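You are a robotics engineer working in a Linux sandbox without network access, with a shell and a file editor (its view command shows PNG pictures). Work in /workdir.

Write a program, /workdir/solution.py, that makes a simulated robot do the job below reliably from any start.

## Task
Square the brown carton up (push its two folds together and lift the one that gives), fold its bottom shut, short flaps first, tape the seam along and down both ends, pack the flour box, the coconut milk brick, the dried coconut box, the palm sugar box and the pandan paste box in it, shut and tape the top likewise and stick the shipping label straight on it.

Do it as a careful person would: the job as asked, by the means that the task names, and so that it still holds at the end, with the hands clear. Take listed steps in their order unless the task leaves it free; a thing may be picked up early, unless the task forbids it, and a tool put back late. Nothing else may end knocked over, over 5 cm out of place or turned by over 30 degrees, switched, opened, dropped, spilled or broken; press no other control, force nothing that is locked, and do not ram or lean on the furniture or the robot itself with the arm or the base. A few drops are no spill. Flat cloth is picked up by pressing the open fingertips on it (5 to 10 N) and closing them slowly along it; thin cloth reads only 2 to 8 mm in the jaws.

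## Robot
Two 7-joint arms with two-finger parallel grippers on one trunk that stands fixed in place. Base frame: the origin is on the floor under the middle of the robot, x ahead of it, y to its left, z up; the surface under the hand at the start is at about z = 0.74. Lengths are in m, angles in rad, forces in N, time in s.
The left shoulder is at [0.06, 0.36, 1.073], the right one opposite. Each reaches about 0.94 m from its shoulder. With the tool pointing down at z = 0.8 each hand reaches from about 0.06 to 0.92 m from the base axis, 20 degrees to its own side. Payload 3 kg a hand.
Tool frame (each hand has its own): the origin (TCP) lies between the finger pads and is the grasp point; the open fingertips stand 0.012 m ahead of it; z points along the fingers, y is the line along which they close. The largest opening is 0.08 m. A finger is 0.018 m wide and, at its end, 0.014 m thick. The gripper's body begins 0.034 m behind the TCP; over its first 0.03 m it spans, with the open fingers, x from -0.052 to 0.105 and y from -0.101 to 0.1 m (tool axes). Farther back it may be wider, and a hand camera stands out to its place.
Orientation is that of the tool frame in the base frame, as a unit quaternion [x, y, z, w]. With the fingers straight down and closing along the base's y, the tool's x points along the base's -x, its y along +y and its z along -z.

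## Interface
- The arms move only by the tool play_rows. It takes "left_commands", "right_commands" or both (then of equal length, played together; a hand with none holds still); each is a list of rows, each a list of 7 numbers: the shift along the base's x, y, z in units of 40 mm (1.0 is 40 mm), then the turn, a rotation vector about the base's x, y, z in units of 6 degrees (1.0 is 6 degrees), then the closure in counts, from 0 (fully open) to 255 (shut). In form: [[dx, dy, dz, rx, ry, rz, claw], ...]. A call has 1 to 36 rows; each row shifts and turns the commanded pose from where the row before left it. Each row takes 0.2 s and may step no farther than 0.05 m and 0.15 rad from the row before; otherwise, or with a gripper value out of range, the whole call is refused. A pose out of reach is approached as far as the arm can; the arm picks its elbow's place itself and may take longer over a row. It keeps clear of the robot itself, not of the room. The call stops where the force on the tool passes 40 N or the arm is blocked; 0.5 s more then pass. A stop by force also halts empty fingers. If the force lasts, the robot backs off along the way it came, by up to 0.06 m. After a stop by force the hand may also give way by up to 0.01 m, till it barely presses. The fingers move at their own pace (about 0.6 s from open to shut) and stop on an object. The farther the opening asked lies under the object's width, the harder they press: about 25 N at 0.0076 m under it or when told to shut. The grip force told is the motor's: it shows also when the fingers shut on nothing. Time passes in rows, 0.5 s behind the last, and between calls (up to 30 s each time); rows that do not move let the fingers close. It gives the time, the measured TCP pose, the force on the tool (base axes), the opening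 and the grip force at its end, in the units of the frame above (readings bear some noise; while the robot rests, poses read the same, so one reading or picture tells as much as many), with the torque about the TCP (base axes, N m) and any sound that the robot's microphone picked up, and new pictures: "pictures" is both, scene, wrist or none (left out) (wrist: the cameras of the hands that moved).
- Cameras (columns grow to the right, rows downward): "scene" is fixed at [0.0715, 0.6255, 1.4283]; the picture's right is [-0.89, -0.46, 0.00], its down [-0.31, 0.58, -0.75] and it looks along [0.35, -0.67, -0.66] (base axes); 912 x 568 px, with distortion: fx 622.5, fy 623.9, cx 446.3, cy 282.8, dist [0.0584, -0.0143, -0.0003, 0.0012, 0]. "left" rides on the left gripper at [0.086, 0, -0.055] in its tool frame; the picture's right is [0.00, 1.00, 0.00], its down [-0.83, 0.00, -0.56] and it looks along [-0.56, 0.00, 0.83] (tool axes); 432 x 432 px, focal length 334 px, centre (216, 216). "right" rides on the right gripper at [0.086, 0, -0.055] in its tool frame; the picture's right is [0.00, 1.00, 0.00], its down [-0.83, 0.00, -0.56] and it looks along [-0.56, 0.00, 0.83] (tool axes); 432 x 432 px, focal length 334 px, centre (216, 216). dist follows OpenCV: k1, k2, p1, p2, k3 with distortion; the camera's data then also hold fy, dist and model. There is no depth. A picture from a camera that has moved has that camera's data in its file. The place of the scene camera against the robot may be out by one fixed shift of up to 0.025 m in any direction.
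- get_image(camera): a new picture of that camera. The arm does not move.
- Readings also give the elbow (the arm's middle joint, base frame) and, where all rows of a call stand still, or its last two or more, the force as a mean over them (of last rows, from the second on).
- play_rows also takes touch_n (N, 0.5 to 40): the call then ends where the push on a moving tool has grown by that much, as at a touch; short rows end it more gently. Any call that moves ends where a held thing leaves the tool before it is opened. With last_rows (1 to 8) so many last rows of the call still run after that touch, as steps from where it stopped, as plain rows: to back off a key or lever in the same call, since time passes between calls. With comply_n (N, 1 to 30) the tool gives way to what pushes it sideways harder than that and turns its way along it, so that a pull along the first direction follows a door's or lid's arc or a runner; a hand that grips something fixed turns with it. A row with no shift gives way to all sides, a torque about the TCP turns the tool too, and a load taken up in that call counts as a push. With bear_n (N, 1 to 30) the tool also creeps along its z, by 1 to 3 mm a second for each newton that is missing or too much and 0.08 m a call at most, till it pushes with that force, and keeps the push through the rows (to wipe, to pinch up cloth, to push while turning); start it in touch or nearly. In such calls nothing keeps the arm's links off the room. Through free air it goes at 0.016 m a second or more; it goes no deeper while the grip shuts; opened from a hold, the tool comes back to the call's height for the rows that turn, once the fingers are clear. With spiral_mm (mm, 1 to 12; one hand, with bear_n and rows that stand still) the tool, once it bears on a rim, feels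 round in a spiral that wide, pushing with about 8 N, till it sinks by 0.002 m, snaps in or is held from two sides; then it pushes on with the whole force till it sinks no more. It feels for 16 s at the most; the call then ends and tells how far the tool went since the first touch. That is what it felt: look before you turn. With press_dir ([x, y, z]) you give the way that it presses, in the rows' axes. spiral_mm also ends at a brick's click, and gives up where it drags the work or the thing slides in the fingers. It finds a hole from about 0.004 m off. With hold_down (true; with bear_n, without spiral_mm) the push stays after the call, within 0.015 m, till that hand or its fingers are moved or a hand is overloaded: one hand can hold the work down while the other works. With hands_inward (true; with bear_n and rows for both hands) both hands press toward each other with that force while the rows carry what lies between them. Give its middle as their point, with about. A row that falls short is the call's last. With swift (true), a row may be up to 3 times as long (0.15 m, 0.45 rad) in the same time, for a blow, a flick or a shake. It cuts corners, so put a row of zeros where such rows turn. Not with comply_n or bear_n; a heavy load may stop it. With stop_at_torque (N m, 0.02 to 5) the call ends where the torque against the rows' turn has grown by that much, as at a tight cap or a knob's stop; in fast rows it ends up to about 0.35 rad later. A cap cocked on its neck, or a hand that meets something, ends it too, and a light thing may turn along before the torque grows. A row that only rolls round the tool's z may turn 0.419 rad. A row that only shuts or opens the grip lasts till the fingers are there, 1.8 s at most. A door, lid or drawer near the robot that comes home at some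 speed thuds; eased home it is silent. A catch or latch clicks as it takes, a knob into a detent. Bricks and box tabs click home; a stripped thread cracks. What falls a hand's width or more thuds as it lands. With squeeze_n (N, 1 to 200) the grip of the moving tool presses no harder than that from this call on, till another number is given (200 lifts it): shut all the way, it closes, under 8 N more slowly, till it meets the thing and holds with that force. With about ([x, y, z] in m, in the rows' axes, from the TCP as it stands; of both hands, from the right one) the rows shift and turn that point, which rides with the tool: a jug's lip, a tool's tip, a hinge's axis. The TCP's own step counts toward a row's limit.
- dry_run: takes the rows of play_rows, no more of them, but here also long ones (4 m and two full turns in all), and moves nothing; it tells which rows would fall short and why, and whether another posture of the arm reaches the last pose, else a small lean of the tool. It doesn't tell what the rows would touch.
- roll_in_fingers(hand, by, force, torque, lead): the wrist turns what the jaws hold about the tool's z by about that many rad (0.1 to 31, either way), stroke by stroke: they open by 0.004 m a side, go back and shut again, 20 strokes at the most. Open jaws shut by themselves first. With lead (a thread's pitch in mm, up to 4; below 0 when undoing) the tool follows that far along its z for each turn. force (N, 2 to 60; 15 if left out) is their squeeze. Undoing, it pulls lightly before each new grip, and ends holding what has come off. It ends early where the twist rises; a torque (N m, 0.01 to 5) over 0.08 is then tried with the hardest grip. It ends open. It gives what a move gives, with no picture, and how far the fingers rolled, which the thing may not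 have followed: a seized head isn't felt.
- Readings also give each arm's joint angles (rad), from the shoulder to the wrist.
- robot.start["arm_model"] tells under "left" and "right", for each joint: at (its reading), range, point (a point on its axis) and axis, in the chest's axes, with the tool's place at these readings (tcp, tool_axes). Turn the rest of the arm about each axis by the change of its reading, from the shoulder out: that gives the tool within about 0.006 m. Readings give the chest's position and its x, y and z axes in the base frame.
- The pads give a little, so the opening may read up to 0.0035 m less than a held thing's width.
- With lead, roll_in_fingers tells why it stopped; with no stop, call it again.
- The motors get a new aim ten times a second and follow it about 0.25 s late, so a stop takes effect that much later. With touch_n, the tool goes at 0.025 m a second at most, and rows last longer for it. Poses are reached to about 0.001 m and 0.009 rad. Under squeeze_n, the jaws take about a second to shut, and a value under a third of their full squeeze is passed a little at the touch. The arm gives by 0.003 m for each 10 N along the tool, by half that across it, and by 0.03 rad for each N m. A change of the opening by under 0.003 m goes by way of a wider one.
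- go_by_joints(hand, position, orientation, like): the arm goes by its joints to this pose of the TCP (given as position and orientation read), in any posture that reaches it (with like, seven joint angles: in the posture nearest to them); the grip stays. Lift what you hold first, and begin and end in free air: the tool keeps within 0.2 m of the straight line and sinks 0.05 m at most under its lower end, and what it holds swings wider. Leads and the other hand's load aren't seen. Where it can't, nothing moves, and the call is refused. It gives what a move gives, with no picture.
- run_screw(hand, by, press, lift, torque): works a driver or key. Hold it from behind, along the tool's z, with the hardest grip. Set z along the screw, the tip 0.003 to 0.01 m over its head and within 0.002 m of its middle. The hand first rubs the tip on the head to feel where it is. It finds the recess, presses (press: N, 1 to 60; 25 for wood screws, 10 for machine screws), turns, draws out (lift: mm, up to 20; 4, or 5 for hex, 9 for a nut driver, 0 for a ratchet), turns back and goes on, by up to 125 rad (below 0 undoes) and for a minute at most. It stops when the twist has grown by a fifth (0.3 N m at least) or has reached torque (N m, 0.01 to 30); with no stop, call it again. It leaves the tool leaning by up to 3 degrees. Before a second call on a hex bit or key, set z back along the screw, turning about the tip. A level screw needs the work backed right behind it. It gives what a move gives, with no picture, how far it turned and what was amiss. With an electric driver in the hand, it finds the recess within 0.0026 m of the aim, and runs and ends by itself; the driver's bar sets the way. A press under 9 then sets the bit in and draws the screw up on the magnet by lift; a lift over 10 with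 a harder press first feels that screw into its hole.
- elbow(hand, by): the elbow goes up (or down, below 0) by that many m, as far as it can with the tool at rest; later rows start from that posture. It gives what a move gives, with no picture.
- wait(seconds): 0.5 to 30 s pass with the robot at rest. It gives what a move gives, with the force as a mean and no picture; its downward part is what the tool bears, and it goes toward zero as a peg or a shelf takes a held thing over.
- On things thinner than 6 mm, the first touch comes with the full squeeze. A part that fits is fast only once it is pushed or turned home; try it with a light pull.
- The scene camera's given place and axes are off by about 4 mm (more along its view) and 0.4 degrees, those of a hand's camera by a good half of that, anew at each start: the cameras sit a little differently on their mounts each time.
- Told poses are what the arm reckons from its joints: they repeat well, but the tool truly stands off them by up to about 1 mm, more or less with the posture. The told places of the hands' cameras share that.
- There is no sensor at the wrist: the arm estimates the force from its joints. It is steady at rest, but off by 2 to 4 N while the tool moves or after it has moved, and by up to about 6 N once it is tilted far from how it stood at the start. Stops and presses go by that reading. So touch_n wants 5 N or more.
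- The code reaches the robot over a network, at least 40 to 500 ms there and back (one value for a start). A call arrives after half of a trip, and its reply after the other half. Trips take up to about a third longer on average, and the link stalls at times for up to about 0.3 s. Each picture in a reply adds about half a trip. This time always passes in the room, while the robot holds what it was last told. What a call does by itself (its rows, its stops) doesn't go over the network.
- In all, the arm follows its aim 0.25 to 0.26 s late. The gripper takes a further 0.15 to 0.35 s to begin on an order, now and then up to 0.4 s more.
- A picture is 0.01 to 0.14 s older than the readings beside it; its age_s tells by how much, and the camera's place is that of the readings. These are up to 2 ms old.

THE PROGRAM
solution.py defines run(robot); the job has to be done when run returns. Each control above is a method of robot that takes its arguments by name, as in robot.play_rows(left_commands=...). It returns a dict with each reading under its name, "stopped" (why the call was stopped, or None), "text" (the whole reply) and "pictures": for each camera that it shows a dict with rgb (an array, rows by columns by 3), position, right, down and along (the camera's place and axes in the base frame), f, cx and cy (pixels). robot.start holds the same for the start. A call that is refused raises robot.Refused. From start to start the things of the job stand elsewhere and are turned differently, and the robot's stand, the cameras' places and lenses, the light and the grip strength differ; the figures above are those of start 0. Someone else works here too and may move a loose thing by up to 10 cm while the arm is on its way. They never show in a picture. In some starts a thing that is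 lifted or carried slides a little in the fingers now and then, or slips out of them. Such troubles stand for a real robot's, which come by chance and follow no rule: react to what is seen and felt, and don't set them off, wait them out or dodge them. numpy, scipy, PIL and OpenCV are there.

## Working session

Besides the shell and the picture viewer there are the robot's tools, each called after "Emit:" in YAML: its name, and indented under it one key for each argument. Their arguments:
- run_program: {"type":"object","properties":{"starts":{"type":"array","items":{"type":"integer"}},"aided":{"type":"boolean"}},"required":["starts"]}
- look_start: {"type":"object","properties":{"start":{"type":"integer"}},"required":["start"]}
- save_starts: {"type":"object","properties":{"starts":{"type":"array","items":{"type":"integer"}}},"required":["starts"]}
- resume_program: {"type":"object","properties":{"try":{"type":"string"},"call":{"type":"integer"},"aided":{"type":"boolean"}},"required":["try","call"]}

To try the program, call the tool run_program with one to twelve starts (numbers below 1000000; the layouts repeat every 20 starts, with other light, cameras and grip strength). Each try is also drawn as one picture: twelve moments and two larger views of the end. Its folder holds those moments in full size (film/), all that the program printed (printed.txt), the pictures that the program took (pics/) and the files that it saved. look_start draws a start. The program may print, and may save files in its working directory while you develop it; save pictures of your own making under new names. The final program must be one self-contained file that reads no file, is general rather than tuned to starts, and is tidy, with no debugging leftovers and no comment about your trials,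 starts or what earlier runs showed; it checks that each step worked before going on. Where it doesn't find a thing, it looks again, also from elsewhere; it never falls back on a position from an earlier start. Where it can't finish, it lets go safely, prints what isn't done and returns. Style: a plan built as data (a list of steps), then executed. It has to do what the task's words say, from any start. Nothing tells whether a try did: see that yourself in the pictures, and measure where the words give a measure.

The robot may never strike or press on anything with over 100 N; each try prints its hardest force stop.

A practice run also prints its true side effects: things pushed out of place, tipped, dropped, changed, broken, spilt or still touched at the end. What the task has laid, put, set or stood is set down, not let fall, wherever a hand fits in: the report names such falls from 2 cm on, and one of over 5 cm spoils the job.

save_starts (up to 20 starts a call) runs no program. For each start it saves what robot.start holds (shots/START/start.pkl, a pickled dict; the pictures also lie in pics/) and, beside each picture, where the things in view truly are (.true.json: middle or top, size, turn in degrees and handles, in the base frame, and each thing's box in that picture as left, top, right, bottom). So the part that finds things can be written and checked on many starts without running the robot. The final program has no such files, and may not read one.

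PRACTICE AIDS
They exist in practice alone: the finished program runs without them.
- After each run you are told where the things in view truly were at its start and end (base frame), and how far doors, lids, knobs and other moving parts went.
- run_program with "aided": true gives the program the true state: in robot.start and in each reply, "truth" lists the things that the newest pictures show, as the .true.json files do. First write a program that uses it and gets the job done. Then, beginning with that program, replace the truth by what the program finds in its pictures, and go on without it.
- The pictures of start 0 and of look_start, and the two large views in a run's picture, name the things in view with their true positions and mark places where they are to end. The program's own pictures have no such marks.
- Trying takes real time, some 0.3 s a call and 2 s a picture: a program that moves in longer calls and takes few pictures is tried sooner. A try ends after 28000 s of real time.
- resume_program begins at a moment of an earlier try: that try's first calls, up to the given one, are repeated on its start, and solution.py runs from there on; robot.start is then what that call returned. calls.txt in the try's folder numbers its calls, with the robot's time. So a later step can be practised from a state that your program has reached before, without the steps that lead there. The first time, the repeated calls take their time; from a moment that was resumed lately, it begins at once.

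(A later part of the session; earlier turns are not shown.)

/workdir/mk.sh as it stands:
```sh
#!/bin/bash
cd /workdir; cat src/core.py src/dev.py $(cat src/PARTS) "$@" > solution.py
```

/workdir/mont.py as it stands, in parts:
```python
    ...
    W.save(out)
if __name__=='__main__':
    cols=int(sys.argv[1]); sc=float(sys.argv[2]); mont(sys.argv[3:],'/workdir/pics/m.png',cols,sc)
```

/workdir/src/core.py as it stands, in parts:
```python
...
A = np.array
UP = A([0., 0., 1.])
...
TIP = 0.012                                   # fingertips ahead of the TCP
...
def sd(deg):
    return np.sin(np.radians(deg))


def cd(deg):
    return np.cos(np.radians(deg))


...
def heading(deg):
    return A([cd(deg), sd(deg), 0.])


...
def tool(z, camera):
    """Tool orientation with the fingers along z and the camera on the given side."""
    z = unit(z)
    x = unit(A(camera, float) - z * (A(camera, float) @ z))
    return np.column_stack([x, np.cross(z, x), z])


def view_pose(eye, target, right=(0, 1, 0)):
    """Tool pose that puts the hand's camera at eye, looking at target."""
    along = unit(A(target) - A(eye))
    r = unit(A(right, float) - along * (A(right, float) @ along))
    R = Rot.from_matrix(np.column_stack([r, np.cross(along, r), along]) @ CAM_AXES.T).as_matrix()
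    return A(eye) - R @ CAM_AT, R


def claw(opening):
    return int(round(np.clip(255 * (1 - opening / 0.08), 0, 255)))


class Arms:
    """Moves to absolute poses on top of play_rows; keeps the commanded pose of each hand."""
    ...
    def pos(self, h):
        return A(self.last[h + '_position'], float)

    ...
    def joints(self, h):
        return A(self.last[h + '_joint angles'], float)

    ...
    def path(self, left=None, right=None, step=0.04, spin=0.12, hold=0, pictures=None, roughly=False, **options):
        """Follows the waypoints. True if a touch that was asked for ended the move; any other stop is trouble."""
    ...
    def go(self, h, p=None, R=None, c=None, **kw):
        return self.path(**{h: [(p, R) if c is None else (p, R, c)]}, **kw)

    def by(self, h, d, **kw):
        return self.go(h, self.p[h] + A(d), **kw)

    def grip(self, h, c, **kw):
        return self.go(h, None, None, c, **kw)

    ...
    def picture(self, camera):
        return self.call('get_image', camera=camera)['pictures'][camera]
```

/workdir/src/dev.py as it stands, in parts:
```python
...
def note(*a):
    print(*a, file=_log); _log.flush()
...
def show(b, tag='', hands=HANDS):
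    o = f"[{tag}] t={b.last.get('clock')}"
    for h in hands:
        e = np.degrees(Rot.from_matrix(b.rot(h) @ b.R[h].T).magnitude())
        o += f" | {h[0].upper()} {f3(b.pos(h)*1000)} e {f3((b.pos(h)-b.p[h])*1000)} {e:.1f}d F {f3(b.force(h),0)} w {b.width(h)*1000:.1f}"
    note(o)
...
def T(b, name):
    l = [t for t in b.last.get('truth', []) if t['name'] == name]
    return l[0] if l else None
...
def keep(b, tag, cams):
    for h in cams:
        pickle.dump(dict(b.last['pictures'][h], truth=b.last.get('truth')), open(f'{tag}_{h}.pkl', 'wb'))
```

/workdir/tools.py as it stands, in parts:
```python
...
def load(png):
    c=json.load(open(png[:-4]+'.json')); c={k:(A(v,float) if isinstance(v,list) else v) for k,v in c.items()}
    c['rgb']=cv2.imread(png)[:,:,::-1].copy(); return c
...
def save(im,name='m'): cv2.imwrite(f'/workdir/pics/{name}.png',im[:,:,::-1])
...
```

Emit:
run_program:
  starts: [0,2,5,8]
  aided: true

```text
start 0: the program ran to its end; ended at 30 s after 9 calls; force stops 0; side effects: none; picture: runs/049_start0/film.png
truly, at the start (base frame, m): brown carton middle [0.381, 0.005, 0.742], turned -93.0 degrees; flour box middle [0.417, 0.195, 0.76], turned -4.0 degrees; brown carton inside top [0.336, 0.007, 0.828], turned -93.0 degrees; coconut milk brick middle [0.331, 0.293, 0.758], turned -34.0 degrees; dried coconut box middle [0.582, -0.023, 0.759], turned -81.0 degrees; palm sugar box middle [0.593, -0.243, 0.757], turned -92.0 degrees; pandan paste box middle [0.42, 0.302, 0.757], turned 89.0 degrees; shipping label middle [0.65, 0.249, 0.815], turned -60.0 degrees; carton leaflet middle [0.766, -0.047, 0.873], turned -90.0 degrees; wooden pusher middle [0.453, 0.425, 0.781], turned -90.0 degrees; brown carton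 back top flap middle [0.465, -0.17, 0.752], turned to 0.0 degrees (shut 90.0, open 0.0); label feeder middle [0.672, 0.262, 0.777], turned -60.0 degrees; red tape gun middle [0.522, -0.385, 0.769], turned -2.0 degrees; crank handle middle [0.34, 0.476, 0.753], turned 0.0 degrees; brown carton front top flap middle [0.475, 0.0, 0.742], turned to 0.0 degrees (shut 90.0, open 0.0); brown carton back wall middle [0.372, -0.165, 0.752], turned to 178.0 degrees (shut 90.0, open 0.0)
truly, at the end (base frame, m): brown carton middle [0.381, 0.005, 0.742], turned -93.0 degrees; flour box middle [0.417, 0.195, 0.76], turned -4.0 degrees; brown carton inside top [0.336, 0.007, 0.828], turned -93.0 degrees; coconut milk brick middle [0.331, 0.293, 0.758], turned -34.0 degrees; dried coconut box middle [0.582, -0.023, 0.759], turned -81.0 degrees; palm sugar box middle [0.593, -0.243, 0.757], turned -92.0 degrees; pandan paste box middle [0.42, 0.302, 0.757], turned 89.0 degrees; shipping label middle [0.65, 0.249, 0.815], turned -60.0 degrees; label feeder middle [0.672, 0.262, 0.777], turned -60.0 degrees; red tape gun middle [0.522, -0.385, 0.769], turned -2.0 degrees; wooden pusher middle [0.453, 0.425, 0.781], turned -90.0 degrees; brown carton left top flap middle [0.473, 0.035, 0.749], turned to 0.0 degrees (shut 90.0, open 0.0); carton leaflet middle [0.766, -0.047, 0.873], turned -90.0 degrees; brown carton front top flap middle [0.475, 0.0, 0.742], turned to 0.0 degrees (shut 90.0, open 0.0); brown carton right top flap middle [0.459, -0.205, 0.745], turned to -0.0 degrees (shut 90.0, open 0.0); brown carton right wall middle [0.37, -0.2, 0.745], turned to 2.0 degrees (shut 90.0, open 0.0)
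truly, parts that move: brown carton back top flap turns from 90 (shut) to 0 (open) degrees: 0 at the start, 0 to 0 on the way, 0 at the end; brown carton front top flap turns from 90 (shut) to 0 (open) degrees: 0 at the start, 0 to 0 on the way, 0 at the end; brown carton back wall turns from 90 (shut) to 0 (open) degrees: 178 at the start, 178 to 178 on the way, 178 at the end; brown carton left wall turns from 90 (shut) to 0 (open) degrees: 2 at the start, 2 to 2 on the way, 2 at the end; brown carton left top flap turns from 90 (shut) to 0 (open) degrees: 0 at the start, 0 to 0 on the way, 0 at the end; brown carton back bottom flap turns from 90 (shut) to 0 (open) degrees: 0 at the start, 0 to 0 on the way, 0 at the end; brown carton left bottom flap turns from 90 (shut) to 0 (open) degrees: 0 at the start, 0 to 0 on the way, 0 at the end; brown carton front bottom flap turns from 90 (shut) to 0 (open) degrees: 0 at the start, 0 to 0 on the way, 0 at the end

start 2: the program ran to its end; ended at 28 s after 9 calls; force stops 0; side effects: none; picture: runs/049_start2/film.png
truly, at the start (base frame, m): brown carton middle [0.464, -0.042, 0.742], turned -83.0 degrees; flour box middle [0.399, 0.133, 0.76], turned -7.0 degrees; brown carton inside top [0.42, -0.048, 0.828], turned -83.0 degrees; coconut milk brick middle [0.408, 0.23, 0.758], turned -1.0 degrees; dried coconut box middle [0.673, 0.016, 0.759], turned -109.0 degrees; palm sugar box middle [0.685, -0.123, 0.757], turned 75.0 degrees; pandan paste box middle [0.525, 0.168, 0.757], turned -59.0 degrees; shipping label middle [0.659, 0.205, 0.815], turned -119.0 degrees; brown carton back top flap middle [0.579, -0.199, 0.752], turned to 0.0 degrees (shut 90.0, open 0.0); brown carton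 back wall middle [0.486, -0.211, 0.752], turned to 178.0 degrees (shut 90.0, open 0.0); brown carton front top flap middle [0.557, -0.03, 0.742], turned to 0.0 degrees (shut 90.0, open 0.0); brown carton back bottom flap middle [0.393, -0.223, 0.752], turned to 0.0 degrees (shut 90.0, open 0.0); brown carton left top flap middle [0.549, 0.004, 0.749], turned to 0.0 degrees (shut 90.0, open 0.0); brown carton left wall middle [0.46, -0.008, 0.749], turned to 2.0 degrees (shut 90.0, open 0.0); brown carton front bottom flap middle [0.371, -0.055, 0.742], turned to 0.0 degrees (shut 90.0, open 0.0); wooden pusher middle [0.503, 0.375, 0.781], turned -90.0 degrees
truly, at the end (base frame, m): brown carton middle [0.464, -0.042, 0.742], turned -83.0 degrees; flour box middle [0.399, 0.133, 0.76], turned -7.0 degrees; brown carton inside top [0.42, -0.048, 0.828], turned -83.0 degrees; coconut milk brick middle [0.408, 0.23, 0.758], turned -1.0 degrees; dried coconut box middle [0.673, 0.016, 0.759], turned -109.0 degrees; palm sugar box middle [0.685, -0.123, 0.757], turned 75.0 degrees; pandan paste box middle [0.525, 0.168, 0.757], turned -59.0 degrees; shipping label middle [0.659, 0.205, 0.815], turned -119.0 degrees; label feeder middle [0.682, 0.193, 0.777], turned -119.0 degrees; wooden pusher middle [0.503, 0.375, 0.781], turned -90.0 degrees; red tape gun middle [0.502, -0.437, 0.769], turned 8.0 degrees; brown carton left top flap middle [0.549, 0.004, 0.749], turned to 0.0 degrees (shut 90.0, open 0.0); brown carton front top flap middle [0.557, -0.03, 0.742], turned to 0.0 degrees (shut 90.0, open 0.0); brown carton right bottom flap middle [0.402, -0.257, 0.745], turned to -0.0 degrees (shut 90.0, open 0.0); brown carton right wall middle [0.491, -0.246, 0.745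], turned to 2.0 degrees (shut 90.0, open 0.0); brown carton back bottom flap middle [0.393, -0.223, 0.752], turned to 0.0 degrees (shut 90.0, open 0.0)
truly, parts that move: brown carton back top flap turns from 90 (shut) to 0 (open) degrees: 0 at the start, 0 to 0 on the way, 0 at the end; brown carton back wall turns from 90 (shut) to 0 (open) degrees: 178 at the start, 178 to 178 on the way, 178 at the end; brown carton front top flap turns from 90 (shut) to 0 (open) degrees: 0 at the start, 0 to 0 on the way, 0 at the end; brown carton back bottom flap turns from 90 (shut) to 0 (open) degrees: 0 at the start, 0 to 0 on the way, 0 at the end; brown carton left top flap turns from 90 (shut) to 0 (open) degrees: 0 at the start, 0 to 0 on the way, 0 at the end; brown carton left wall turns from 90 (shut) to 0 (open) degrees: 2 at the start, 2 to 2 on the way, 2 at the end; brown carton front bottom flap turns from 90 (shut) to 0 (open) degrees: 0 at the start, 0 to 0 on the way, 0 at the end; brown carton left bottom flap turns from 90 (shut) to 0 (open) degrees: 0 at the start, 0 to 0 on the way, 0 at the end

start 5: the program ran to its end; ended at 29 s after 9 calls; force stops 0; side effects: none; picture: runs/049_start5/film.png
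truly, at the start (base frame, m): brown carton middle [0.533, 0.0, 0.742], turned -90.0 degrees; flour box middle [0.493, 0.22, 0.76], turned 167.0 degrees; brown carton inside top [0.488, 0.0, 0.828], turned -90.0 degrees; coconut milk brick middle [0.47, 0.333, 0.758], turned -83.0 degrees; dried coconut box middle [0.721, 0.045, 0.759], turned -92.0 degrees; palm sugar box middle [0.729, -0.176, 0.757], turned 72.0 degrees; pandan paste box middle [0.602, 0.15, 0.757], turned -180.0 degrees; shipping label middle [0.653, 0.29, 0.815], turned -90.0 degrees; wooden pusher middle [0.553, 0.425, 0.781], turned -90.0 degrees; label feeder middle [0.679, 0.29, 0.777], turned -90.0 degrees; crank handle middle [0.44, 0.476, 0.753], turned 0.0 degrees; brown carton back wall middle [0.533, -0.17, 0.752], turned to 178.0 degrees (shut 90.0, open 0.0); brown carton back top flap middle [0.627, -0.17, 0.752], turned to 0.0 degrees (shut 90.0, open 0.0); brown carton right wall middle [0.533, -0.205, 0.745], turned to 2.0 degrees (shut 90.0, open 0.0); brown carton back bottom flap middle [0.439, -0.17, 0.752], turned to 0.0 degrees (shut 90.0, open 0.0); brown carton right top flap middle [0.623, -0.205, 0.745], turned to -0.0 degrees (shut 90.0, open 0.0)
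truly, at the end (base frame, m): flour box middle [0.493, 0.22, 0.76], turned 167.0 degrees; coconut milk brick middle [0.47, 0.333, 0.758], turned -83.0 degrees; dried coconut box middle [0.721, 0.045, 0.759], turned -92.0 degrees; palm sugar box middle [0.729, -0.176, 0.757], turned 72.0 degrees; pandan paste box middle [0.602, 0.15, 0.757], turned -180.0 degrees; shipping label middle [0.653, 0.29, 0.815], turned -90.0 degrees; label feeder middle [0.679, 0.29, 0.777], turned -90.0 degrees; wooden pusher middle [0.553, 0.425, 0.781], turned -90.0 degrees; red tape gun middle [0.562, -0.426, 0.769], turned 10.0 degrees; brown carton left top flap middle [0.623, 0.035, 0.749], turned to 0.0 degrees (shut 90.0, open 0.0); crank handle middle [0.44, 0.476, 0.753], turned 0.0 degrees; brown carton front top flap middle [0.627, 0.0, 0.742], turned to 0.0 degrees (shut 90.0, open 0.0); brown carton right bottom flap middle [0.443, -0.205, 0.745], turned to -0.0 degrees (shut 90.0, open 0.0); brown carton right wall middle [0.533, -0.205, 0.745], turned to 2.0 degrees (shut 90.0, open 0.0); brown carton back bottom flap middle [0.439, -0.17, 0.752], turned to 0.0 degrees (shut 90.0, open 0.0); brown carton back wall middle [0.533, -0.17, 0.752], turned to 178.0 degrees (shut 90.0, open 0.0)
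truly, parts that move: brown carton back wall turns from 90 (shut) to 0 (open) degrees: 178 at the start, 178 to 178 on the way, 178 at the end; brown carton back top flap turns from 90 (shut) to 0 (open) degrees: 0 at the start, 0 to 0 on the way, 0 at the end; brown carton right wall turns from 90 (shut) to 0 (open) degrees: 2 at the start, 2 to 2 on the way, 2 at the end; brown carton back bottom flap turns from 90 (shut) to 0 (open) degrees: 0 at the start, 0 to 0 on the way, 0 at the end; brown carton right top flap turns from 90 (shut) to 0 (open) degrees: -0 at the start, -0 to -0 on the way, -0 at the end; brown carton left bottom flap turns from 90 (shut) to 0 (open) degrees: 0 at the start, 0 to 0 on the way, 0 at the end; brown carton right bottom flap turns from 90 (shut) to 0 (open) degrees: -0 at the start, -0 to -0 on the way, -0 at the end; brown carton left wall turns from 90 (shut) to 0 (open) degrees: 2 at the start, 2 to 2 on the way, 2 at the end

start 8: the program ran to its end; ended at 30 s after 9 calls; force stops 0; side effects: none; picture: runs/049_start8/film.png
truly, at the start (base frame, m): brown carton middle [0.583, -0.1, 0.742], turned -90.0 degrees; flour box middle [0.577, 0.158, 0.76], turned 115.0 degrees; brown carton inside top [0.538, -0.1, 0.828], turned -90.0 degrees; coconut milk brick middle [0.461, 0.242, 0.758], turned 30.0 degrees; dried coconut box middle [0.771, -0.055, 0.759], turned -92.0 degrees; palm sugar box middle [0.771, -0.295, 0.757], turned -87.0 degrees; pandan paste box middle [0.711, 0.087, 0.757], turned -15.0 degrees; shipping label middle [0.703, 0.19, 0.815], turned -90.0 degrees; brown carton back bottom flap middle [0.489, -0.27, 0.752], turned to 0.0 degrees (shut 90.0, open 0.0); brown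 carton right bottom flap middle [0.493, -0.305, 0.745], turned to -0.0 degrees (shut 90.0, open 0.0); brown carton back wall middle [0.583, -0.27, 0.752], turned to 178.0 degrees (shut 90.0, open 0.0); label feeder middle [0.729, 0.19, 0.777], turned -90.0 degrees; wooden pusher middle [0.603, 0.325, 0.781], turned -90.0 degrees; brown carton right wall middle [0.583, -0.305, 0.745], turned to 2.0 degrees (shut 90.0, open 0.0); brown carton back top flap middle [0.677, -0.27, 0.752], turned to 0.0 degrees (shut 90.0, open 0.0); brown carton right top flap middle [0.673, -0.305, 0.745], turned to -0.0 degrees (shut 90.0, open 0.0)
truly, at the end (base frame, m): flour box middle [0.577, 0.158, 0.76], turned 115.0 degrees; brown carton inside top [0.538, -0.1, 0.828], turned -90.0 degrees; coconut milk brick middle [0.461, 0.242, 0.758], turned 30.0 degrees; dried coconut box middle [0.771, -0.055, 0.759], turned -92.0 degrees; palm sugar box middle [0.771, -0.295, 0.757], turned -87.0 degrees; pandan paste box middle [0.711, 0.087, 0.757], turned -15.0 degrees; shipping label middle [0.703, 0.19, 0.815], turned -90.0 degrees; label feeder middle [0.729, 0.19, 0.777], turned -90.0 degrees; wooden pusher middle [0.603, 0.325, 0.781], turned -90.0 degrees; brown carton right bottom flap middle [0.493, -0.305, 0.745], turned to -0.0 degrees (shut 90.0, open 0.0); brown carton left top flap middle [0.673, -0.065, 0.749], turned to 0.0 degrees (shut 90.0, open 0.0); brown carton back bottom flap middle [0.489, -0.27, 0.752], turned to 0.0 degrees (shut 90.0, open 0.0); crank handle middle [0.49, 0.376, 0.753], turned 0.0 degrees; brown carton left wall middle [0.583, -0.065, 0.749], turned to 2.0 degrees (shut 90.0, open 0.0); brown carton right wall middle [0.583, -0.305,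 0.745], turned to 2.0 degrees (shut 90.0, open 0.0); brown carton back wall middle [0.583, -0.27, 0.752], turned to 178.0 degrees (shut 90.0, open 0.0)
truly, parts that move: brown carton back bottom flap turns from 90 (shut) to 0 (open) degrees: 0 at the start, 0 to 0 on the way, 0 at the end; brown carton right bottom flap turns from 90 (shut) to 0 (open) degrees: -0 at the start, -0 to -0 on the way, -0 at the end; brown carton back wall turns from 90 (shut) to 0 (open) degrees: 178 at the start, 178 to 178 on the way, 178 at the end; brown carton right wall turns from 90 (shut) to 0 (open) degrees: 2 at the start, 2 to 2 on the way, 2 at the end; brown carton back top flap turns from 90 (shut) to 0 (open) degrees: 0 at the start, 0 to 0 on the way, 0 at the end; brown carton right top flap turns from 90 (shut) to 0 (open) degrees: -0 at the start, -0 to -0 on the way, -0 at the end; brown carton left bottom flap turns from 90 (shut) to 0 (open) degrees: 0 at the start, 0 to 0 on the way, 0 at the end; brown carton front bottom flap turns from 90 (shut) to 0 (open) degrees: 0 at the start, 0 to 0 on the way, 0 at the end
```

```bash
cd /workdir; for d in $(ls -d runs/* | tail -4); do echo $d $(stat -c %y $d/log.txt | cut -c12-19); cut -c1-150 $d/log.txt | head; tail -3 $d/printed.txt; done
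```

```text
runs/049_start0 08:33:36
    q left 0.13 -0.45 0.22 2.29 0.19 1.50 0.27 elbow -0.01 0.35 1.39
    q right 0.31 -0.35 0.16 2.14 0.20 1.58 0.42 elbow 0.03 -0.36 1.40
5.2768542766571045 5.3
31.099931716918945 30.0
runs/049_start2 08:33:35
    q left 0.20 -0.45 0.16 2.29 0.17 1.49 0.28 elbow -0.01 0.36 1.39
    q right 0.36 -0.35 0.12 2.14 0.19 1.58 0.43 elbow 0.03 -0.36 1.40
6.206242322921753 5.5
28.579950094223022 27.9
runs/049_start5 08:33:33
    q left 0.15 -0.45 0.20 2.29 0.19 1.49 0.27 elbow -0.01 0.35 1.39
    q right 0.42 -0.35 0.07 2.14 0.18 1.57 0.45 elbow 0.03 -0.37 1.40
4.872823238372803 5.2
28.79791831970215 28.7
runs/049_start8 08:33:36
    q left 0.29 -0.45 0.08 2.30 0.14 1.48 0.32 elbow -0.00 0.37 1.39
    q right 0.22 -0.36 0.24 2.14 0.23 1.59 0.39 elbow 0.02 -0.35 1.40
5.428241491317749 5.4
SHORT ['left hand out of reach, approached as far as the arm can: row 12 (row 12: the arm is stretched; short by 0.027 m and 0.052 rad)']
29.790955066680908 30.1
```

```bash
cd /workdir
cat > pm.py <<'E'
import sys, pickle, numpy as np
from PIL import Image, ImageDraw
def sheet(ims, names, cols, scale, out='/workdir/pics/m.png'):
    w=int(max(i.shape[1] for i in ims)*scale); h=int(max(i.shape[0] for i in ims)*scale); cols=min(cols,len(ims)); rows=(len(ims)+cols-1)//cols
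    W=Image.new('RGB',(w*cols,h*rows))
    for k,(i,n) in enumerate(zip(ims,names)):
        i=Image.fromarray(np.asarray(i,np.uint8)).convert('RGB'); i=i.resize((int(i.width*scale),int(i.height*scale)),Image.LANCZOS); ImageDraw.Draw(i).text((3,3),n,fill=(0,255,255)); W.paste(i,((k%cols)*w,(k//cols)*h))
    W.save(out)
if __name__=='__main__':
    F=sys.argv[3:]; sheet([pickle.load(open(f,'rb'))['rgb'] for f in F],[f.replace('runs/','') for f in F],int(sys.argv[1]),float(sys.argv[2]))
E
python3 pm.py 4 0.9 $(for s in 0 2 5 8; do for f in a_left a_right b_right c5_left; do echo runs/049_start$s/$f.pkl; done; done)
```

```text
(no output)
```

View /workdir/pics/m.png

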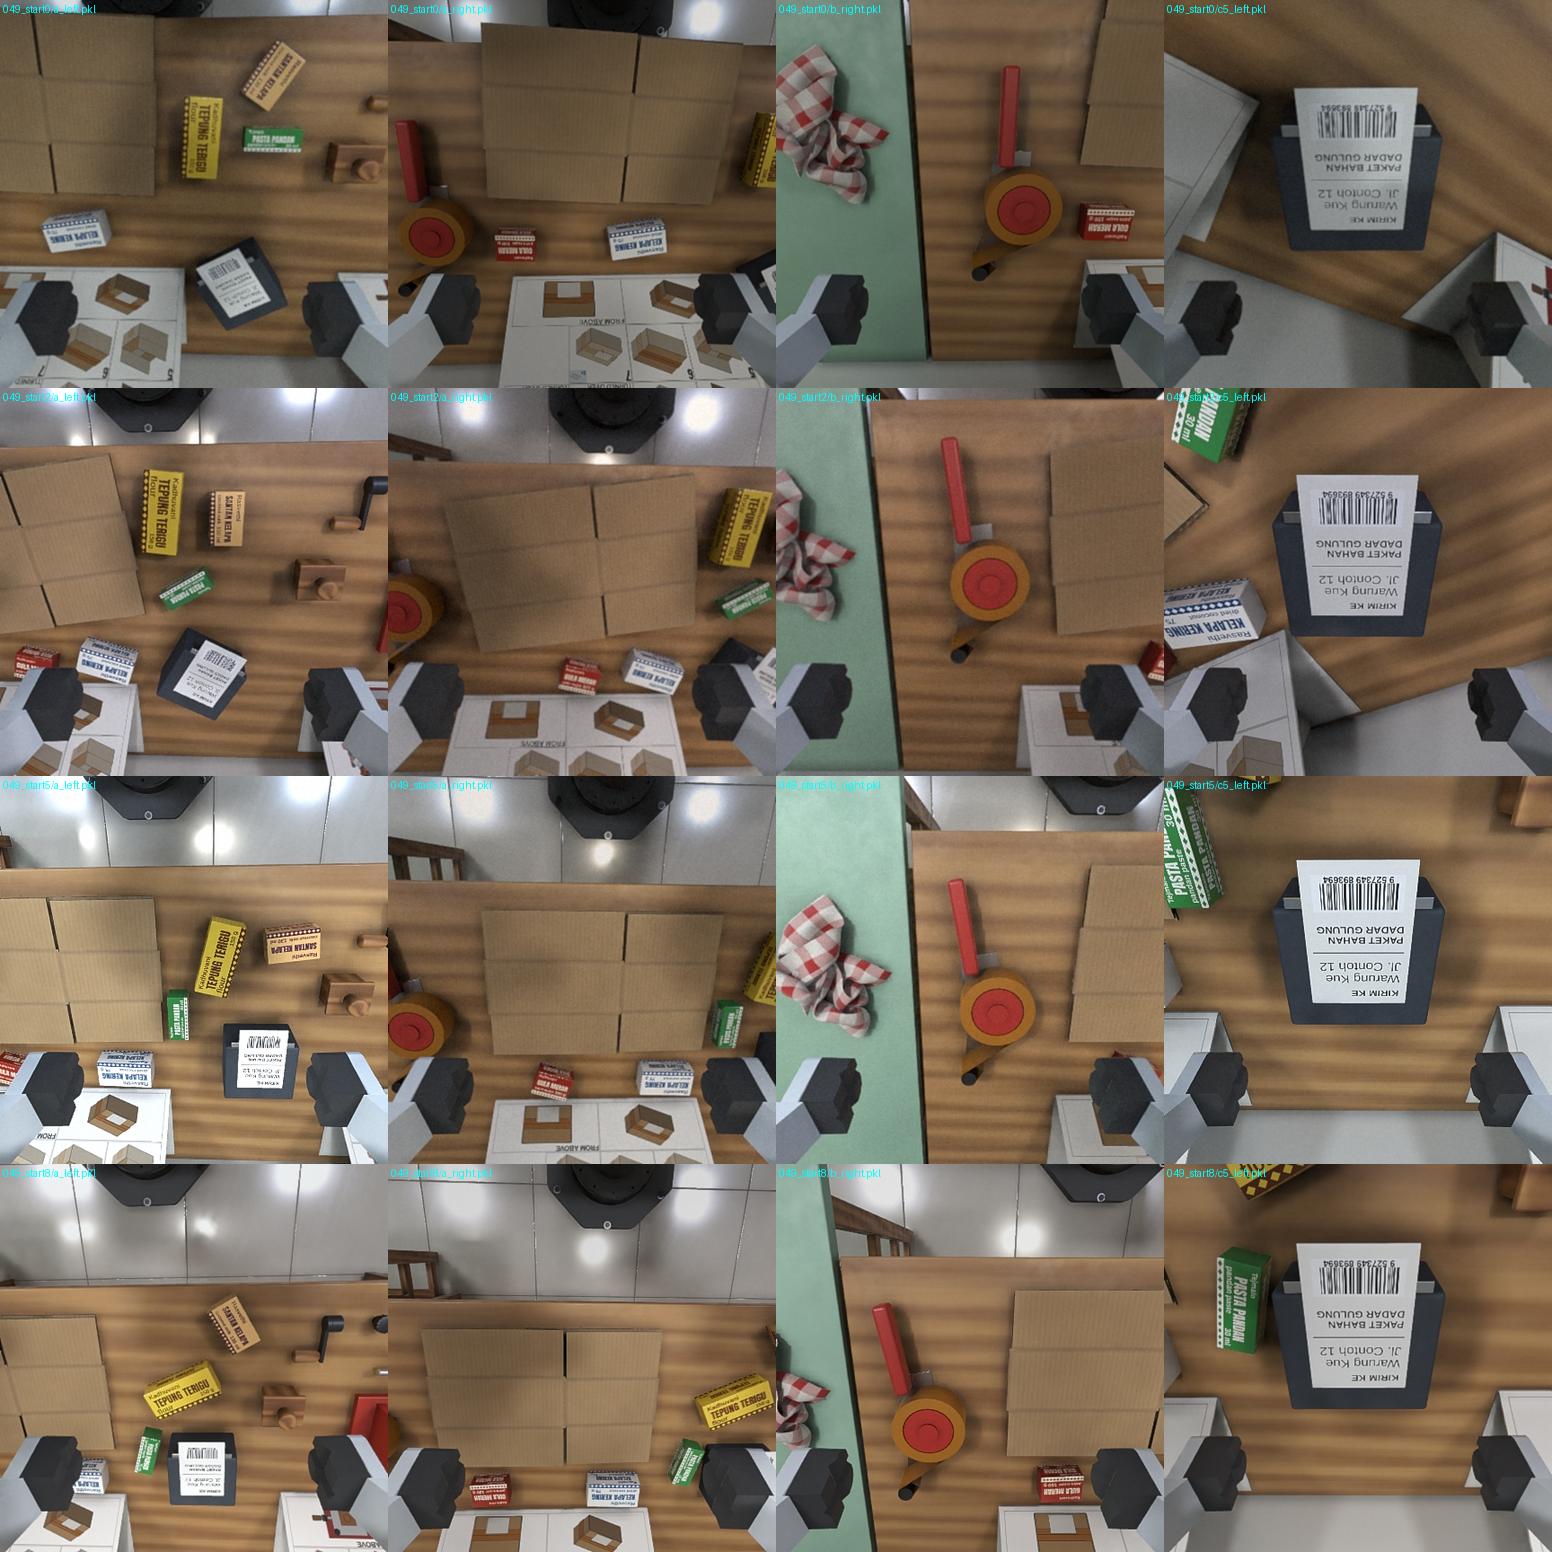

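```bash
cd /workdir; cat > exp/l1.py <<'E'
def run(robot):
    LIMIT[:] = [60, 500]
    b = Arms(robot)
    k = int(round(b.pos('left')[0] * 1e4 + b.pos('right')[1] * 1e4 + b.pos('right')[2] * 1e4)) % 4
    m = re.findall(r'start(\d+)', os.getcwd()); note(os.getcwd(), m, k)
    if m: k = int(m[-1]) // 20 % 4
    th, rise, sq = [(40, 0, 200), (40, 35, 200), (55, 0, 200), (40, 70, 10)][k]; note('variant', k, th, rise, sq)
    L = T(b, 'shipping label'); c = A(L['centre']); d = heading(L['yaw'] + 90); side = np.cross(UP, d); note(L)
    hand = lambda th, d: tool(d * cd(th) - UP * sd(th), np.cross(d, UP))
    R = hand(th, d); tip = c - d * (0.057 - 0.018); at = tip - R[:, 2] * TIP
    b.path(left=[(at - d * 0.06 + UP * 0.12, R, claw(0.034))], right=[(*view_pose(c - side * 0.26 - d * 0.10 + UP * 0.10, c - d * 0.08 + UP * 0.02, d), 0)], roughly=True); joints(b, 'left')
    b.path(left=[(at - d * 0.03, None)], step=0.02); b.go('left', at, step=0.005, hold=1); show(b, 'at')
    def pic(tag):
        b.picture('right'); keep(b, tag, ['right']); note(tag, b.sounds, T(b, 'shipping label')); b.sounds = ''
    pic('l0')
    b.grip('left', 255, squeeze_n=sq); show(b, 'shut', ['left']); pic('l1')
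    for i in range(3):
        try: b.by('left', (-d * cd(rise) + UP * sd(rise)) * 0.04, step=0.004, hold=1)
        except Trouble as e: note(e)
        show(b, 'pull', ['left']); pic(f'l{i+2}')
    b.go('left', A([*b.p['left'][:2], 0.95])); b.picture('left'); keep(b, 'l5', ['left'])
    d = heading(-50); q = A([0.38, -0.05, 0.755]); side = np.cross(UP, d); R = hand(75, d); tip = q - d * 0.04
    b.path(left=[(tip + UP * 0.14 - R[:, 2] * TIP, R)], right=[view_pose(q + heading(-110) * 0.27 + UP * 0.14, q + UP * 0.04, heading(-20))], roughly=True, hold=3); pic('l6')
    for i, (s, h) in enumerate(((-0.0, 0.07), (0.0, 0.035), (0, 0.008))):
        b.go('left', tip + d * s + UP * h - R[:, 2] * TIP, step=0.006, hold=1); show(b, 'lay', ['left']); pic(f'l{7+i}')
    b.grip('left', claw(0.02)); pic('m0')
    b.by('left', UP * 0.06 - d * 0.03, step=0.005); pic('m1')
E
./mk.sh exp/l1.py
```

```text
(no output)
```

Emit:
run_program:
  starts: [0,20,40,60]
  aided: true

```text
start 0: the program crashed; ended at 2 s after 1 calls; force stops 0; side effects: none; picture: runs/050_start0/film.png
truly, at the start (base frame, m): brown carton middle [0.381, 0.005, 0.742], turned -93.0 degrees; flour box middle [0.417, 0.195, 0.76], turned -4.0 degrees; brown carton inside top [0.336, 0.007, 0.828], turned -93.0 degrees; coconut milk brick middle [0.331, 0.293, 0.758], turned -34.0 degrees; dried coconut box middle [0.582, -0.023, 0.759], turned -81.0 degrees; palm sugar box middle [0.593, -0.243, 0.757], turned -92.0 degrees; pandan paste box middle [0.42, 0.302, 0.757], turned 89.0 degrees; shipping label middle [0.65, 0.249, 0.815], turned -60.0 degrees; carton leaflet middle [0.766, -0.047, 0.873], turned -90.0 degrees; wooden pusher middle [0.453, 0.425, 0.781], turned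 -90.0 degrees; brown carton back top flap middle [0.465, -0.17, 0.752], turned to 0.0 degrees (shut 90.0, open 0.0); label feeder middle [0.672, 0.262, 0.777], turned -60.0 degrees; red tape gun middle [0.522, -0.385, 0.769], turned -2.0 degrees; crank handle middle [0.34, 0.476, 0.753], turned 0.0 degrees; brown carton front top flap middle [0.475, 0.0, 0.742], turned to 0.0 degrees (shut 90.0, open 0.0); brown carton back wall middle [0.372, -0.165, 0.752], turned to 178.0 degrees (shut 90.0, open 0.0)
truly, at the end (base frame, m): brown carton middle [0.381, 0.005, 0.742], turned -93.0 degrees; flour box middle [0.417, 0.195, 0.76], turned -4.0 degrees; brown carton inside top [0.336, 0.007, 0.828], turned -93.0 degrees; coconut milk brick middle [0.331, 0.293, 0.758], turned -34.0 degrees; dried coconut box middle [0.582, -0.023, 0.759], turned -81.0 degrees; palm sugar box middle [0.593, -0.243, 0.757], turned -92.0 degrees; pandan paste box middle [0.42, 0.302, 0.757], turned 89.0 degrees; shipping label middle [0.65, 0.249, 0.815], turned -60.0 degrees; carton leaflet middle [0.766, -0.047, 0.873], turned -90.0 degrees; wooden pusher middle [0.453, 0.425, 0.781], turned -90.0 degrees; brown carton back top flap middle [0.465, -0.17, 0.752], turned to 0.0 degrees (shut 90.0, open 0.0); label feeder middle [0.672, 0.262, 0.777], turned -60.0 degrees; brown carton front top flap middle [0.475, 0.0, 0.742], turned to 0.0 degrees (shut 90.0, open 0.0); red tape gun middle [0.522, -0.385, 0.769], turned -2.0 degrees; brown carton left top flap middle [0.473, 0.035, 0.749], turned to 0.0 degrees (shut 90.0, open 0.0); crank handle middle [0.34, 0.476, 0.753], turned 0.0 degrees
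truly, parts that move: brown carton back top flap turns from 90 (shut) to 0 (open) degrees: 0 at the start, 0 to 0 on the way, 0 at the end; brown carton front top flap turns from 90 (shut) to 0 (open) degrees: 0 at the start, 0 to 0 on the way, 0 at the end; brown carton back wall turns from 90 (shut) to 0 (open) degrees: 178 at the start, 178 to 178 on the way, 178 at the end; brown carton left top flap turns from 90 (shut) to 0 (open) degrees: 0 at the start, 0 to 0 on the way, 0 at the end
Traceback (most recent call last):
  File "solution.py", line 355, in run
    b.path(left=[(at - d * 0.06 + UP * 0.12, R, claw(0.034))], right=[(*view_pose(c - side * 0.26 - d * 0.10 + UP * 0.10, c - d * 0.08 + UP * 0.02, d), 0)], roughly=True); joints(b, 'left')
    ~~~~~~^^^^^^^^^^^^^^^^^^^^^^^^^^^^^^^^^^^^^^^^^^^^^^^^^^^^^^^^^^^^^^^^^^^^^^^^^^^^^^^^^^^^^^^^^^^^^^^^^^^^^^^^^^^^^^^^^^^^^^^^^^^^^^^^^^^^^^^^^^^^^^^^^^^^^^^^^^^^^^^^
  File "solution.py", line 165, in path
    raise (Slipped if slipped else Trouble)(why)
<run_path>.Trouble: stopped in row 3 (right hand): the arm was blocked (hand on something outside); the commanded pose is now the measured one

start 20: the program crashed; ended at 4 s after 1 calls; force stops 0; side effects: none; picture: runs/050_start20/film.png
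truly, at the start (base frame, m): brown carton middle [0.381, 0.005, 0.742], turned -93.0 degrees; flour box middle [0.417, 0.195, 0.76], turned -4.0 degrees; brown carton inside top [0.336, 0.007, 0.828], turned -93.0 degrees; coconut milk brick middle [0.331, 0.293, 0.758], turned -34.0 degrees; dried coconut box middle [0.582, -0.023, 0.759], turned -81.0 degrees; palm sugar box middle [0.593, -0.243, 0.757], turned -92.0 degrees; pandan paste box middle [0.42, 0.302, 0.757], turned 89.0 degrees; shipping label middle [0.65, 0.249, 0.815], turned -60.0 degrees; brown carton back top flap middle [0.465, -0.17, 0.752], turned to 0.0 degrees (shut 90.0, open 0.0); brown carton back wall middle [0.372, -0.165, 0.752], turned to 178.0 degrees (shut 90.0, open 0.0); wooden pusher middle [0.453, 0.425, 0.781], turned -90.0 degrees; brown carton front top flap middle [0.475, 0.0, 0.742], turned to 0.0 degrees (shut 90.0, open 0.0); label feeder middle [0.672, 0.262, 0.777], turned -60.0 degrees; brown carton left top flap middle [0.473, 0.035, 0.749], turned to 0.0 degrees (shut 90.0, open 0.0); carton leaflet middle [0.766, -0.047, 0.873], turned -90.0 degrees; brown carton left wall middle [0.383, 0.04, 0.749], turned to 2.0 degrees (shut 90.0, open 0.0)
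truly, at the end (base frame, m): brown carton middle [0.381, 0.005, 0.742], turned -93.0 degrees; flour box middle [0.417, 0.195, 0.76], turned -4.0 degrees; coconut milk brick middle [0.331, 0.293, 0.758], turned -34.0 degrees; dried coconut box middle [0.582, -0.023, 0.759], turned -81.0 degrees; pandan paste box middle [0.42, 0.302, 0.757], turned 89.0 degrees; shipping label middle [0.65, 0.249, 0.815], turned -60.0 degrees; carton leaflet middle [0.799, -0.043, 0.873], turned -89.0 degrees; brown carton left top flap middle [0.473, 0.035, 0.749], turned to 0.0 degrees (shut 90.0, open 0.0); brown carton front top flap middle [0.475, 0.0, 0.742], turned to 0.0 degrees (shut 90.0, open 0.0); label feeder middle [0.672, 0.262, 0.777], turned -60.0 degrees; brown carton back top flap middle [0.465, -0.17, 0.752], turned to 0.0 degrees (shut 90.0, open 0.0); brown carton left wall middle [0.383, 0.04, 0.749], turned to 2.0 degrees (shut 90.0, open 0.0); wooden pusher middle [0.453, 0.425, 0.781], turned -90.0 degrees; brown carton back wall middle [0.372, -0.165, 0.752], turned to 178.0 degrees (shut 90.0, open 0.0); brown carton left bottom flap middle [0.293, 0.045, 0.749], turned to 0.0 degrees (shut 90.0, open 0.0); brown carton front bottom flap middle [0.287, 0.01, 0.742], turned to 0.0 degrees (shut 90.0, open 0.0)
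truly, parts that move: brown carton back top flap turns from 90 (shut) to 0 (open) degrees: 0 at the start, 0 to 0 on the way, 0 at the end; brown carton back wall turns from 90 (shut) to 0 (open) degrees: 178 at the start, 178 to 178 on the way, 178 at the end; brown carton front top flap turns from 90 (shut) to 0 (open) degrees: 0 at the start, 0 to 0 on the way, 0 at the end; brown carton left top flap turns from 90 (shut) to 0 (open) degrees: 0 at the start, 0 to 0 on the way, 0 at the end; brown carton left wall turns from 90 (shut) to 0 (open) degrees: 2 at the start, 2 to 2 on the way, 2 at the end; brown carton left bottom flap turns from 90 (shut) to 0 (open) degrees: 0 at the start, 0 to 0 on the way, 0 at the end; brown carton front bottom flap turns from 90 (shut) to 0 (open) degrees: 0 at the start, 0 to 0 on the way, 0 at the end
Traceback (most recent call last):
  File "solution.py", line 355, in run
    b.path(left=[(at - d * 0.06 + UP * 0.12, R, claw(0.034))], right=[(*view_pose(c - side * 0.26 - d * 0.10 + UP * 0.10, c - d * 0.08 + UP * 0.02, d), 0)], roughly=True); joints(b, 'left')
    ~~~~~~^^^^^^^^^^^^^^^^^^^^^^^^^^^^^^^^^^^^^^^^^^^^^^^^^^^^^^^^^^^^^^^^^^^^^^^^^^^^^^^^^^^^^^^^^^^^^^^^^^^^^^^^^^^^^^^^^^^^^^^^^^^^^^^^^^^^^^^^^^^^^^^^^^^^^^^^^^^^^^^^
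  File "solution.py", line 165, in path
    raise (Slipped if slipped else Trouble)(why)
<run_path>.Trouble: stopped in row 16 (right hand): the arm was blocked; the commanded pose is now the measured one

start 40: the program crashed; ended at 2 s after 1 calls; force stops 0; side effects: none; picture: runs/050_start40/film.png
truly, at the start (base frame, m): flour box middle [0.417, 0.195, 0.76], turned -4.0 degrees; brown carton inside top [0.336, 0.007, 0.828], turned -93.0 degrees; coconut milk brick middle [0.331, 0.293, 0.758], turned -34.0 degrees; dried coconut box middle [0.582, -0.023, 0.759], turned -81.0 degrees; palm sugar box middle [0.593, -0.243, 0.757], turned -92.0 degrees; pandan paste box middle [0.42, 0.302, 0.757], turned 89.0 degrees; shipping label middle [0.65, 0.249, 0.815], turned -60.0 degrees; wooden pusher middle [0.453, 0.425, 0.781], turned -90.0 degrees; carton leaflet middle [0.766, -0.047, 0.873], turned -90.0 degrees; brown carton back top flap middle [0.465, -0.17, 0.752], turned to 0.0 degrees (shut 90.0, open 0.0); crank handle middle [0.34, 0.476, 0.753], turned 0.0 degrees; brown carton right top flap middle [0.459, -0.205, 0.745], turned to -0.0 degrees (shut 90.0, open 0.0); label feeder middle [0.672, 0.262, 0.777], turned -60.0 degrees; brown carton front top flap middle [0.475, 0.0, 0.742], turned to 0.0 degrees (shut 90.0, open 0.0); red tape gun middle [0.522, -0.385, 0.769], turned -2.0 degrees; brown carton back wall middle [0.372, -0.165, 0.752], turned to 178.0 degrees (shut 90.0, open 0.0)
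truly, at the end (base frame, m): flour box middle [0.417, 0.195, 0.76], turned -4.0 degrees; coconut milk brick middle [0.331, 0.293, 0.758], turned -34.0 degrees; dried coconut box middle [0.582, -0.023, 0.759], turned -81.0 degrees; palm sugar box middle [0.593, -0.243, 0.757], turned -92.0 degrees; pandan paste box middle [0.42, 0.302, 0.757], turned 89.0 degrees; shipping label middle [0.65, 0.249, 0.815], turned -60.0 degrees; wooden pusher middle [0.453, 0.425, 0.781], turned -90.0 degrees; carton leaflet middle [0.766, -0.047, 0.873], turned -90.0 degrees; brown carton back top flap middle [0.465, -0.17, 0.752], turned to 0.0 degrees (shut 90.0, open 0.0); brown carton right top flap middle [0.459, -0.205, 0.745], turned to -0.0 degrees (shut 90.0, open 0.0); brown carton front top flap middle [0.475, 0.0, 0.742], turned to 0.0 degrees (shut 90.0, open 0.0); crank handle middle [0.34, 0.476, 0.753], turned 0.0 degrees; label feeder middle [0.672, 0.262, 0.777], turned -60.0 degrees; brown carton left top flap middle [0.473, 0.035, 0.749], turned to 0.0 degrees (shut 90.0, open 0.0); brown carton back wall middle [0.372, -0.165, 0.752], turned to 178.0 degrees (shut 90.0, open 0.0); brown carton right wall middle [0.37, -0.2, 0.745], turned to 2.0 degrees (shut 90.0, open 0.0)
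truly, parts that move: brown carton back top flap turns from 90 (shut) to 0 (open) degrees: 0 at the start, 0 to 0 on the way, 0 at the end; brown carton right top flap turns from 90 (shut) to 0 (open) degrees: -0 at the start, -0 to -0 on the way, -0 at the end; brown carton front top flap turns from 90 (shut) to 0 (open) degrees: 0 at the start, 0 to 0 on the way, 0 at the end; brown carton back wall turns from 90 (shut) to 0 (open) degrees: 178 at the start, 178 to 178 on the way, 178 at the end; brown carton left top flap turns from 90 (shut) to 0 (open) degrees: 0 at the start, 0 to 0 on the way, 0 at the end; brown carton right wall turns from 90 (shut) to 0 (open) degrees: 2 at the start, 2 to 2 on the way, 2 at the end
Traceback (most recent call last):
  File "solution.py", line 355, in run
    b.path(left=[(at - d * 0.06 + UP * 0.12, R, claw(0.034))], right=[(*view_pose(c - side * 0.26 - d * 0.10 + UP * 0.10, c - d * 0.08 + UP * 0.02, d), 0)], roughly=True); joints(b, 'left')
    ~~~~~~^^^^^^^^^^^^^^^^^^^^^^^^^^^^^^^^^^^^^^^^^^^^^^^^^^^^^^^^^^^^^^^^^^^^^^^^^^^^^^^^^^^^^^^^^^^^^^^^^^^^^^^^^^^^^^^^^^^^^^^^^^^^^^^^^^^^^^^^^^^^^^^^^^^^^^^^^^^^^^^^
  File "solution.py", line 165, in path
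    raise (Slipped if slipped else Trouble)(why)
<run_path>.Trouble: stopped in row 4 (right hand): the arm was blocked (hand on something outside); the commanded pose is now the measured one

start 60: the program crashed; ended at 2 s after 1 calls; force stops 0; side effects: none; picture: runs/050_start60/film.png
truly, at the start (base frame, m): flour box middle [0.417, 0.195, 0.76], turned -4.0 degrees; brown carton inside top [0.336, 0.007, 0.828], turned -93.0 degrees; coconut milk brick middle [0.331, 0.293, 0.758], turned -34.0 degrees; dried coconut box middle [0.582, -0.023, 0.759], turned -81.0 degrees; palm sugar box middle [0.593, -0.243, 0.757], turned -92.0 degrees; pandan paste box middle [0.42, 0.302, 0.757], turned 89.0 degrees; shipping label middle [0.65, 0.249, 0.815], turned -60.0 degrees; wooden pusher middle [0.453, 0.425, 0.781], turned -90.0 degrees; carton leaflet middle [0.766, -0.047, 0.873], turned -90.0 degrees; crank handle middle [0.34, 0.476, 0.753], turned 0.0 degrees; label feeder middle [0.672, 0.262, 0.777], turned -60.0 degrees; brown carton back top flap middle [0.465, -0.17, 0.752], turned to 0.0 degrees (shut 90.0, open 0.0); thumb nut middle [0.313, 0.573, 0.754], turned 90.0 degrees; brown carton front top flap middle [0.475, 0.0, 0.742], turned to 0.0 degrees (shut 90.0, open 0.0); grater frame middle [0.523, 0.66, 0.812], turned -90.0 degrees; brown carton left top flap middle [0.473, 0.035, 0.749], turned to 0.0 degrees (shut 90.0, open 0.0)
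truly, at the end (base frame, m): flour box middle [0.417, 0.195, 0.76], turned -4.0 degrees; brown carton inside top [0.336, 0.007, 0.828], turned -93.0 degrees; coconut milk brick middle [0.331, 0.293, 0.758], turned -34.0 degrees; dried coconut box middle [0.582, -0.023, 0.759], turned -81.0 degrees; palm sugar box middle [0.593, -0.243, 0.757], turned -92.0 degrees; pandan paste box middle [0.42, 0.302, 0.757], turned 89.0 degrees; shipping label middle [0.65, 0.249, 0.815], turned -60.0 degrees; wooden pusher middle [0.453, 0.425, 0.781], turned -90.0 degrees; carton leaflet middle [0.766, -0.047, 0.873], turned -90.0 degrees; label feeder middle [0.672, 0.262, 0.777], turned -60.0 degrees; crank handle middle [0.34, 0.476, 0.753], turned 0.0 degrees; brown carton back top flap middle [0.465, -0.17, 0.752], turned to 0.0 degrees (shut 90.0, open 0.0); brown carton front top flap middle [0.475, 0.0, 0.742], turned to 0.0 degrees (shut 90.0, open 0.0); brown carton left top flap middle [0.473, 0.035, 0.749], turned to 0.0 degrees (shut 90.0, open 0.0); thumb nut middle [0.313, 0.573, 0.754], turned 90.0 degrees; brown carton back wall middle [0.372, -0.165, 0.752], turned to 178.0 degrees (shut 90.0, open 0.0)
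truly, parts that move: brown carton back top flap turns from 90 (shut) to 0 (open) degrees: 0 at the start, 0 to 0 on the way, 0 at the end; brown carton front top flap turns from 90 (shut) to 0 (open) degrees: 0 at the start, 0 to 0 on the way, 0 at the end; brown carton left top flap turns from 90 (shut) to 0 (open) degrees: 0 at the start, 0 to 0 on the way, 0 at the end; brown carton back wall turns from 90 (shut) to 0 (open) degrees: 178 at the start, 178 to 178 on the way, 178 at the end
Traceback (most recent call last):
  File "solution.py", line 355, in run
    b.path(left=[(at - d * 0.06 + UP * 0.12, R, claw(0.034))], right=[(*view_pose(c - side * 0.26 - d * 0.10 + UP * 0.10, c - d * 0.08 + UP * 0.02, d), 0)], roughly=True); joints(b, 'left')
    ~~~~~~^^^^^^^^^^^^^^^^^^^^^^^^^^^^^^^^^^^^^^^^^^^^^^^^^^^^^^^^^^^^^^^^^^^^^^^^^^^^^^^^^^^^^^^^^^^^^^^^^^^^^^^^^^^^^^^^^^^^^^^^^^^^^^^^^^^^^^^^^^^^^^^^^^^^^^^^^^^^^^^^
  File "solution.py", line 165, in path
    raise (Slipped if slipped else Trouble)(why)
<run_path>.Trouble: stopped in row 3 (right hand): the arm was blocked; the commanded pose is now the measured one
```

```bash
cd /workdir; for d in $(ls -d runs/* | tail -4); do echo $d; sed -E "s/'name': 'shipping label', //; s/'size': [^]]*], //" $d/log.txt | cut -c1-150 | head -30; tail -3 $d/printed.txt; done
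```

```text
runs/050_start0
/workdir/runs/050_start0 ['0'] 0
variant 0 40 0 200
{'centre': [0.65, 0.249, 0.815], 'yaw': -60.0, 'tilt': 0, 'foot_top_z': [0.814, 0.816]}
STOPPED stopped in row 3 (right hand): the arm was blocked (hand on something outside); the commanded pose is now the measured one
  File "solution.py", line 165, in path
    raise (Slipped if slipped else Trouble)(why)
<run_path>.Trouble: stopped in row 3 (right hand): the arm was blocked (hand on something outside); the commanded pose is now the measured one
runs/050_start20
/workdir/runs/050_start20 ['20'] 2
variant 1 40 35 200
{'centre': [0.65, 0.249, 0.815], 'yaw': -60.0, 'tilt': 0, 'foot_top_z': [0.814, 0.816]}
STOPPED stopped in row 16 (right hand): the arm was blocked; the commanded pose is now the measured one
  File "solution.py", line 165, in path
    raise (Slipped if slipped else Trouble)(why)
<run_path>.Trouble: stopped in row 16 (right hand): the arm was blocked; the commanded pose is now the measured one
runs/050_start40
/workdir/runs/050_start40 ['40'] 2
variant 2 55 0 200
{'centre': [0.65, 0.249, 0.815], 'yaw': -60.0, 'tilt': 0, 'foot_top_z': [0.814, 0.816]}
STOPPED stopped in row 4 (right hand): the arm was blocked (hand on something outside); the commanded pose is now the measured one
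  File "solution.py", line 165, in path
    raise (Slipped if slipped else Trouble)(why)
<run_path>.Trouble: stopped in row 4 (right hand): the arm was blocked (hand on something outside); the commanded pose is now the measured one
runs/050_start60
/workdir/runs/050_start60 ['60'] 1
variant 3 40 70 10
{'centre': [0.65, 0.249, 0.815], 'yaw': -60.0, 'tilt': 0, 'foot_top_z': [0.814, 0.816]}
STOPPED stopped in row 3 (right hand): the arm was blocked; the commanded pose is now the measured one
  File "solution.py", line 165, in path
    raise (Slipped if slipped else Trouble)(why)
<run_path>.Trouble: stopped in row 3 (right hand): the arm was blocked; the commanded pose is now the measured one
```

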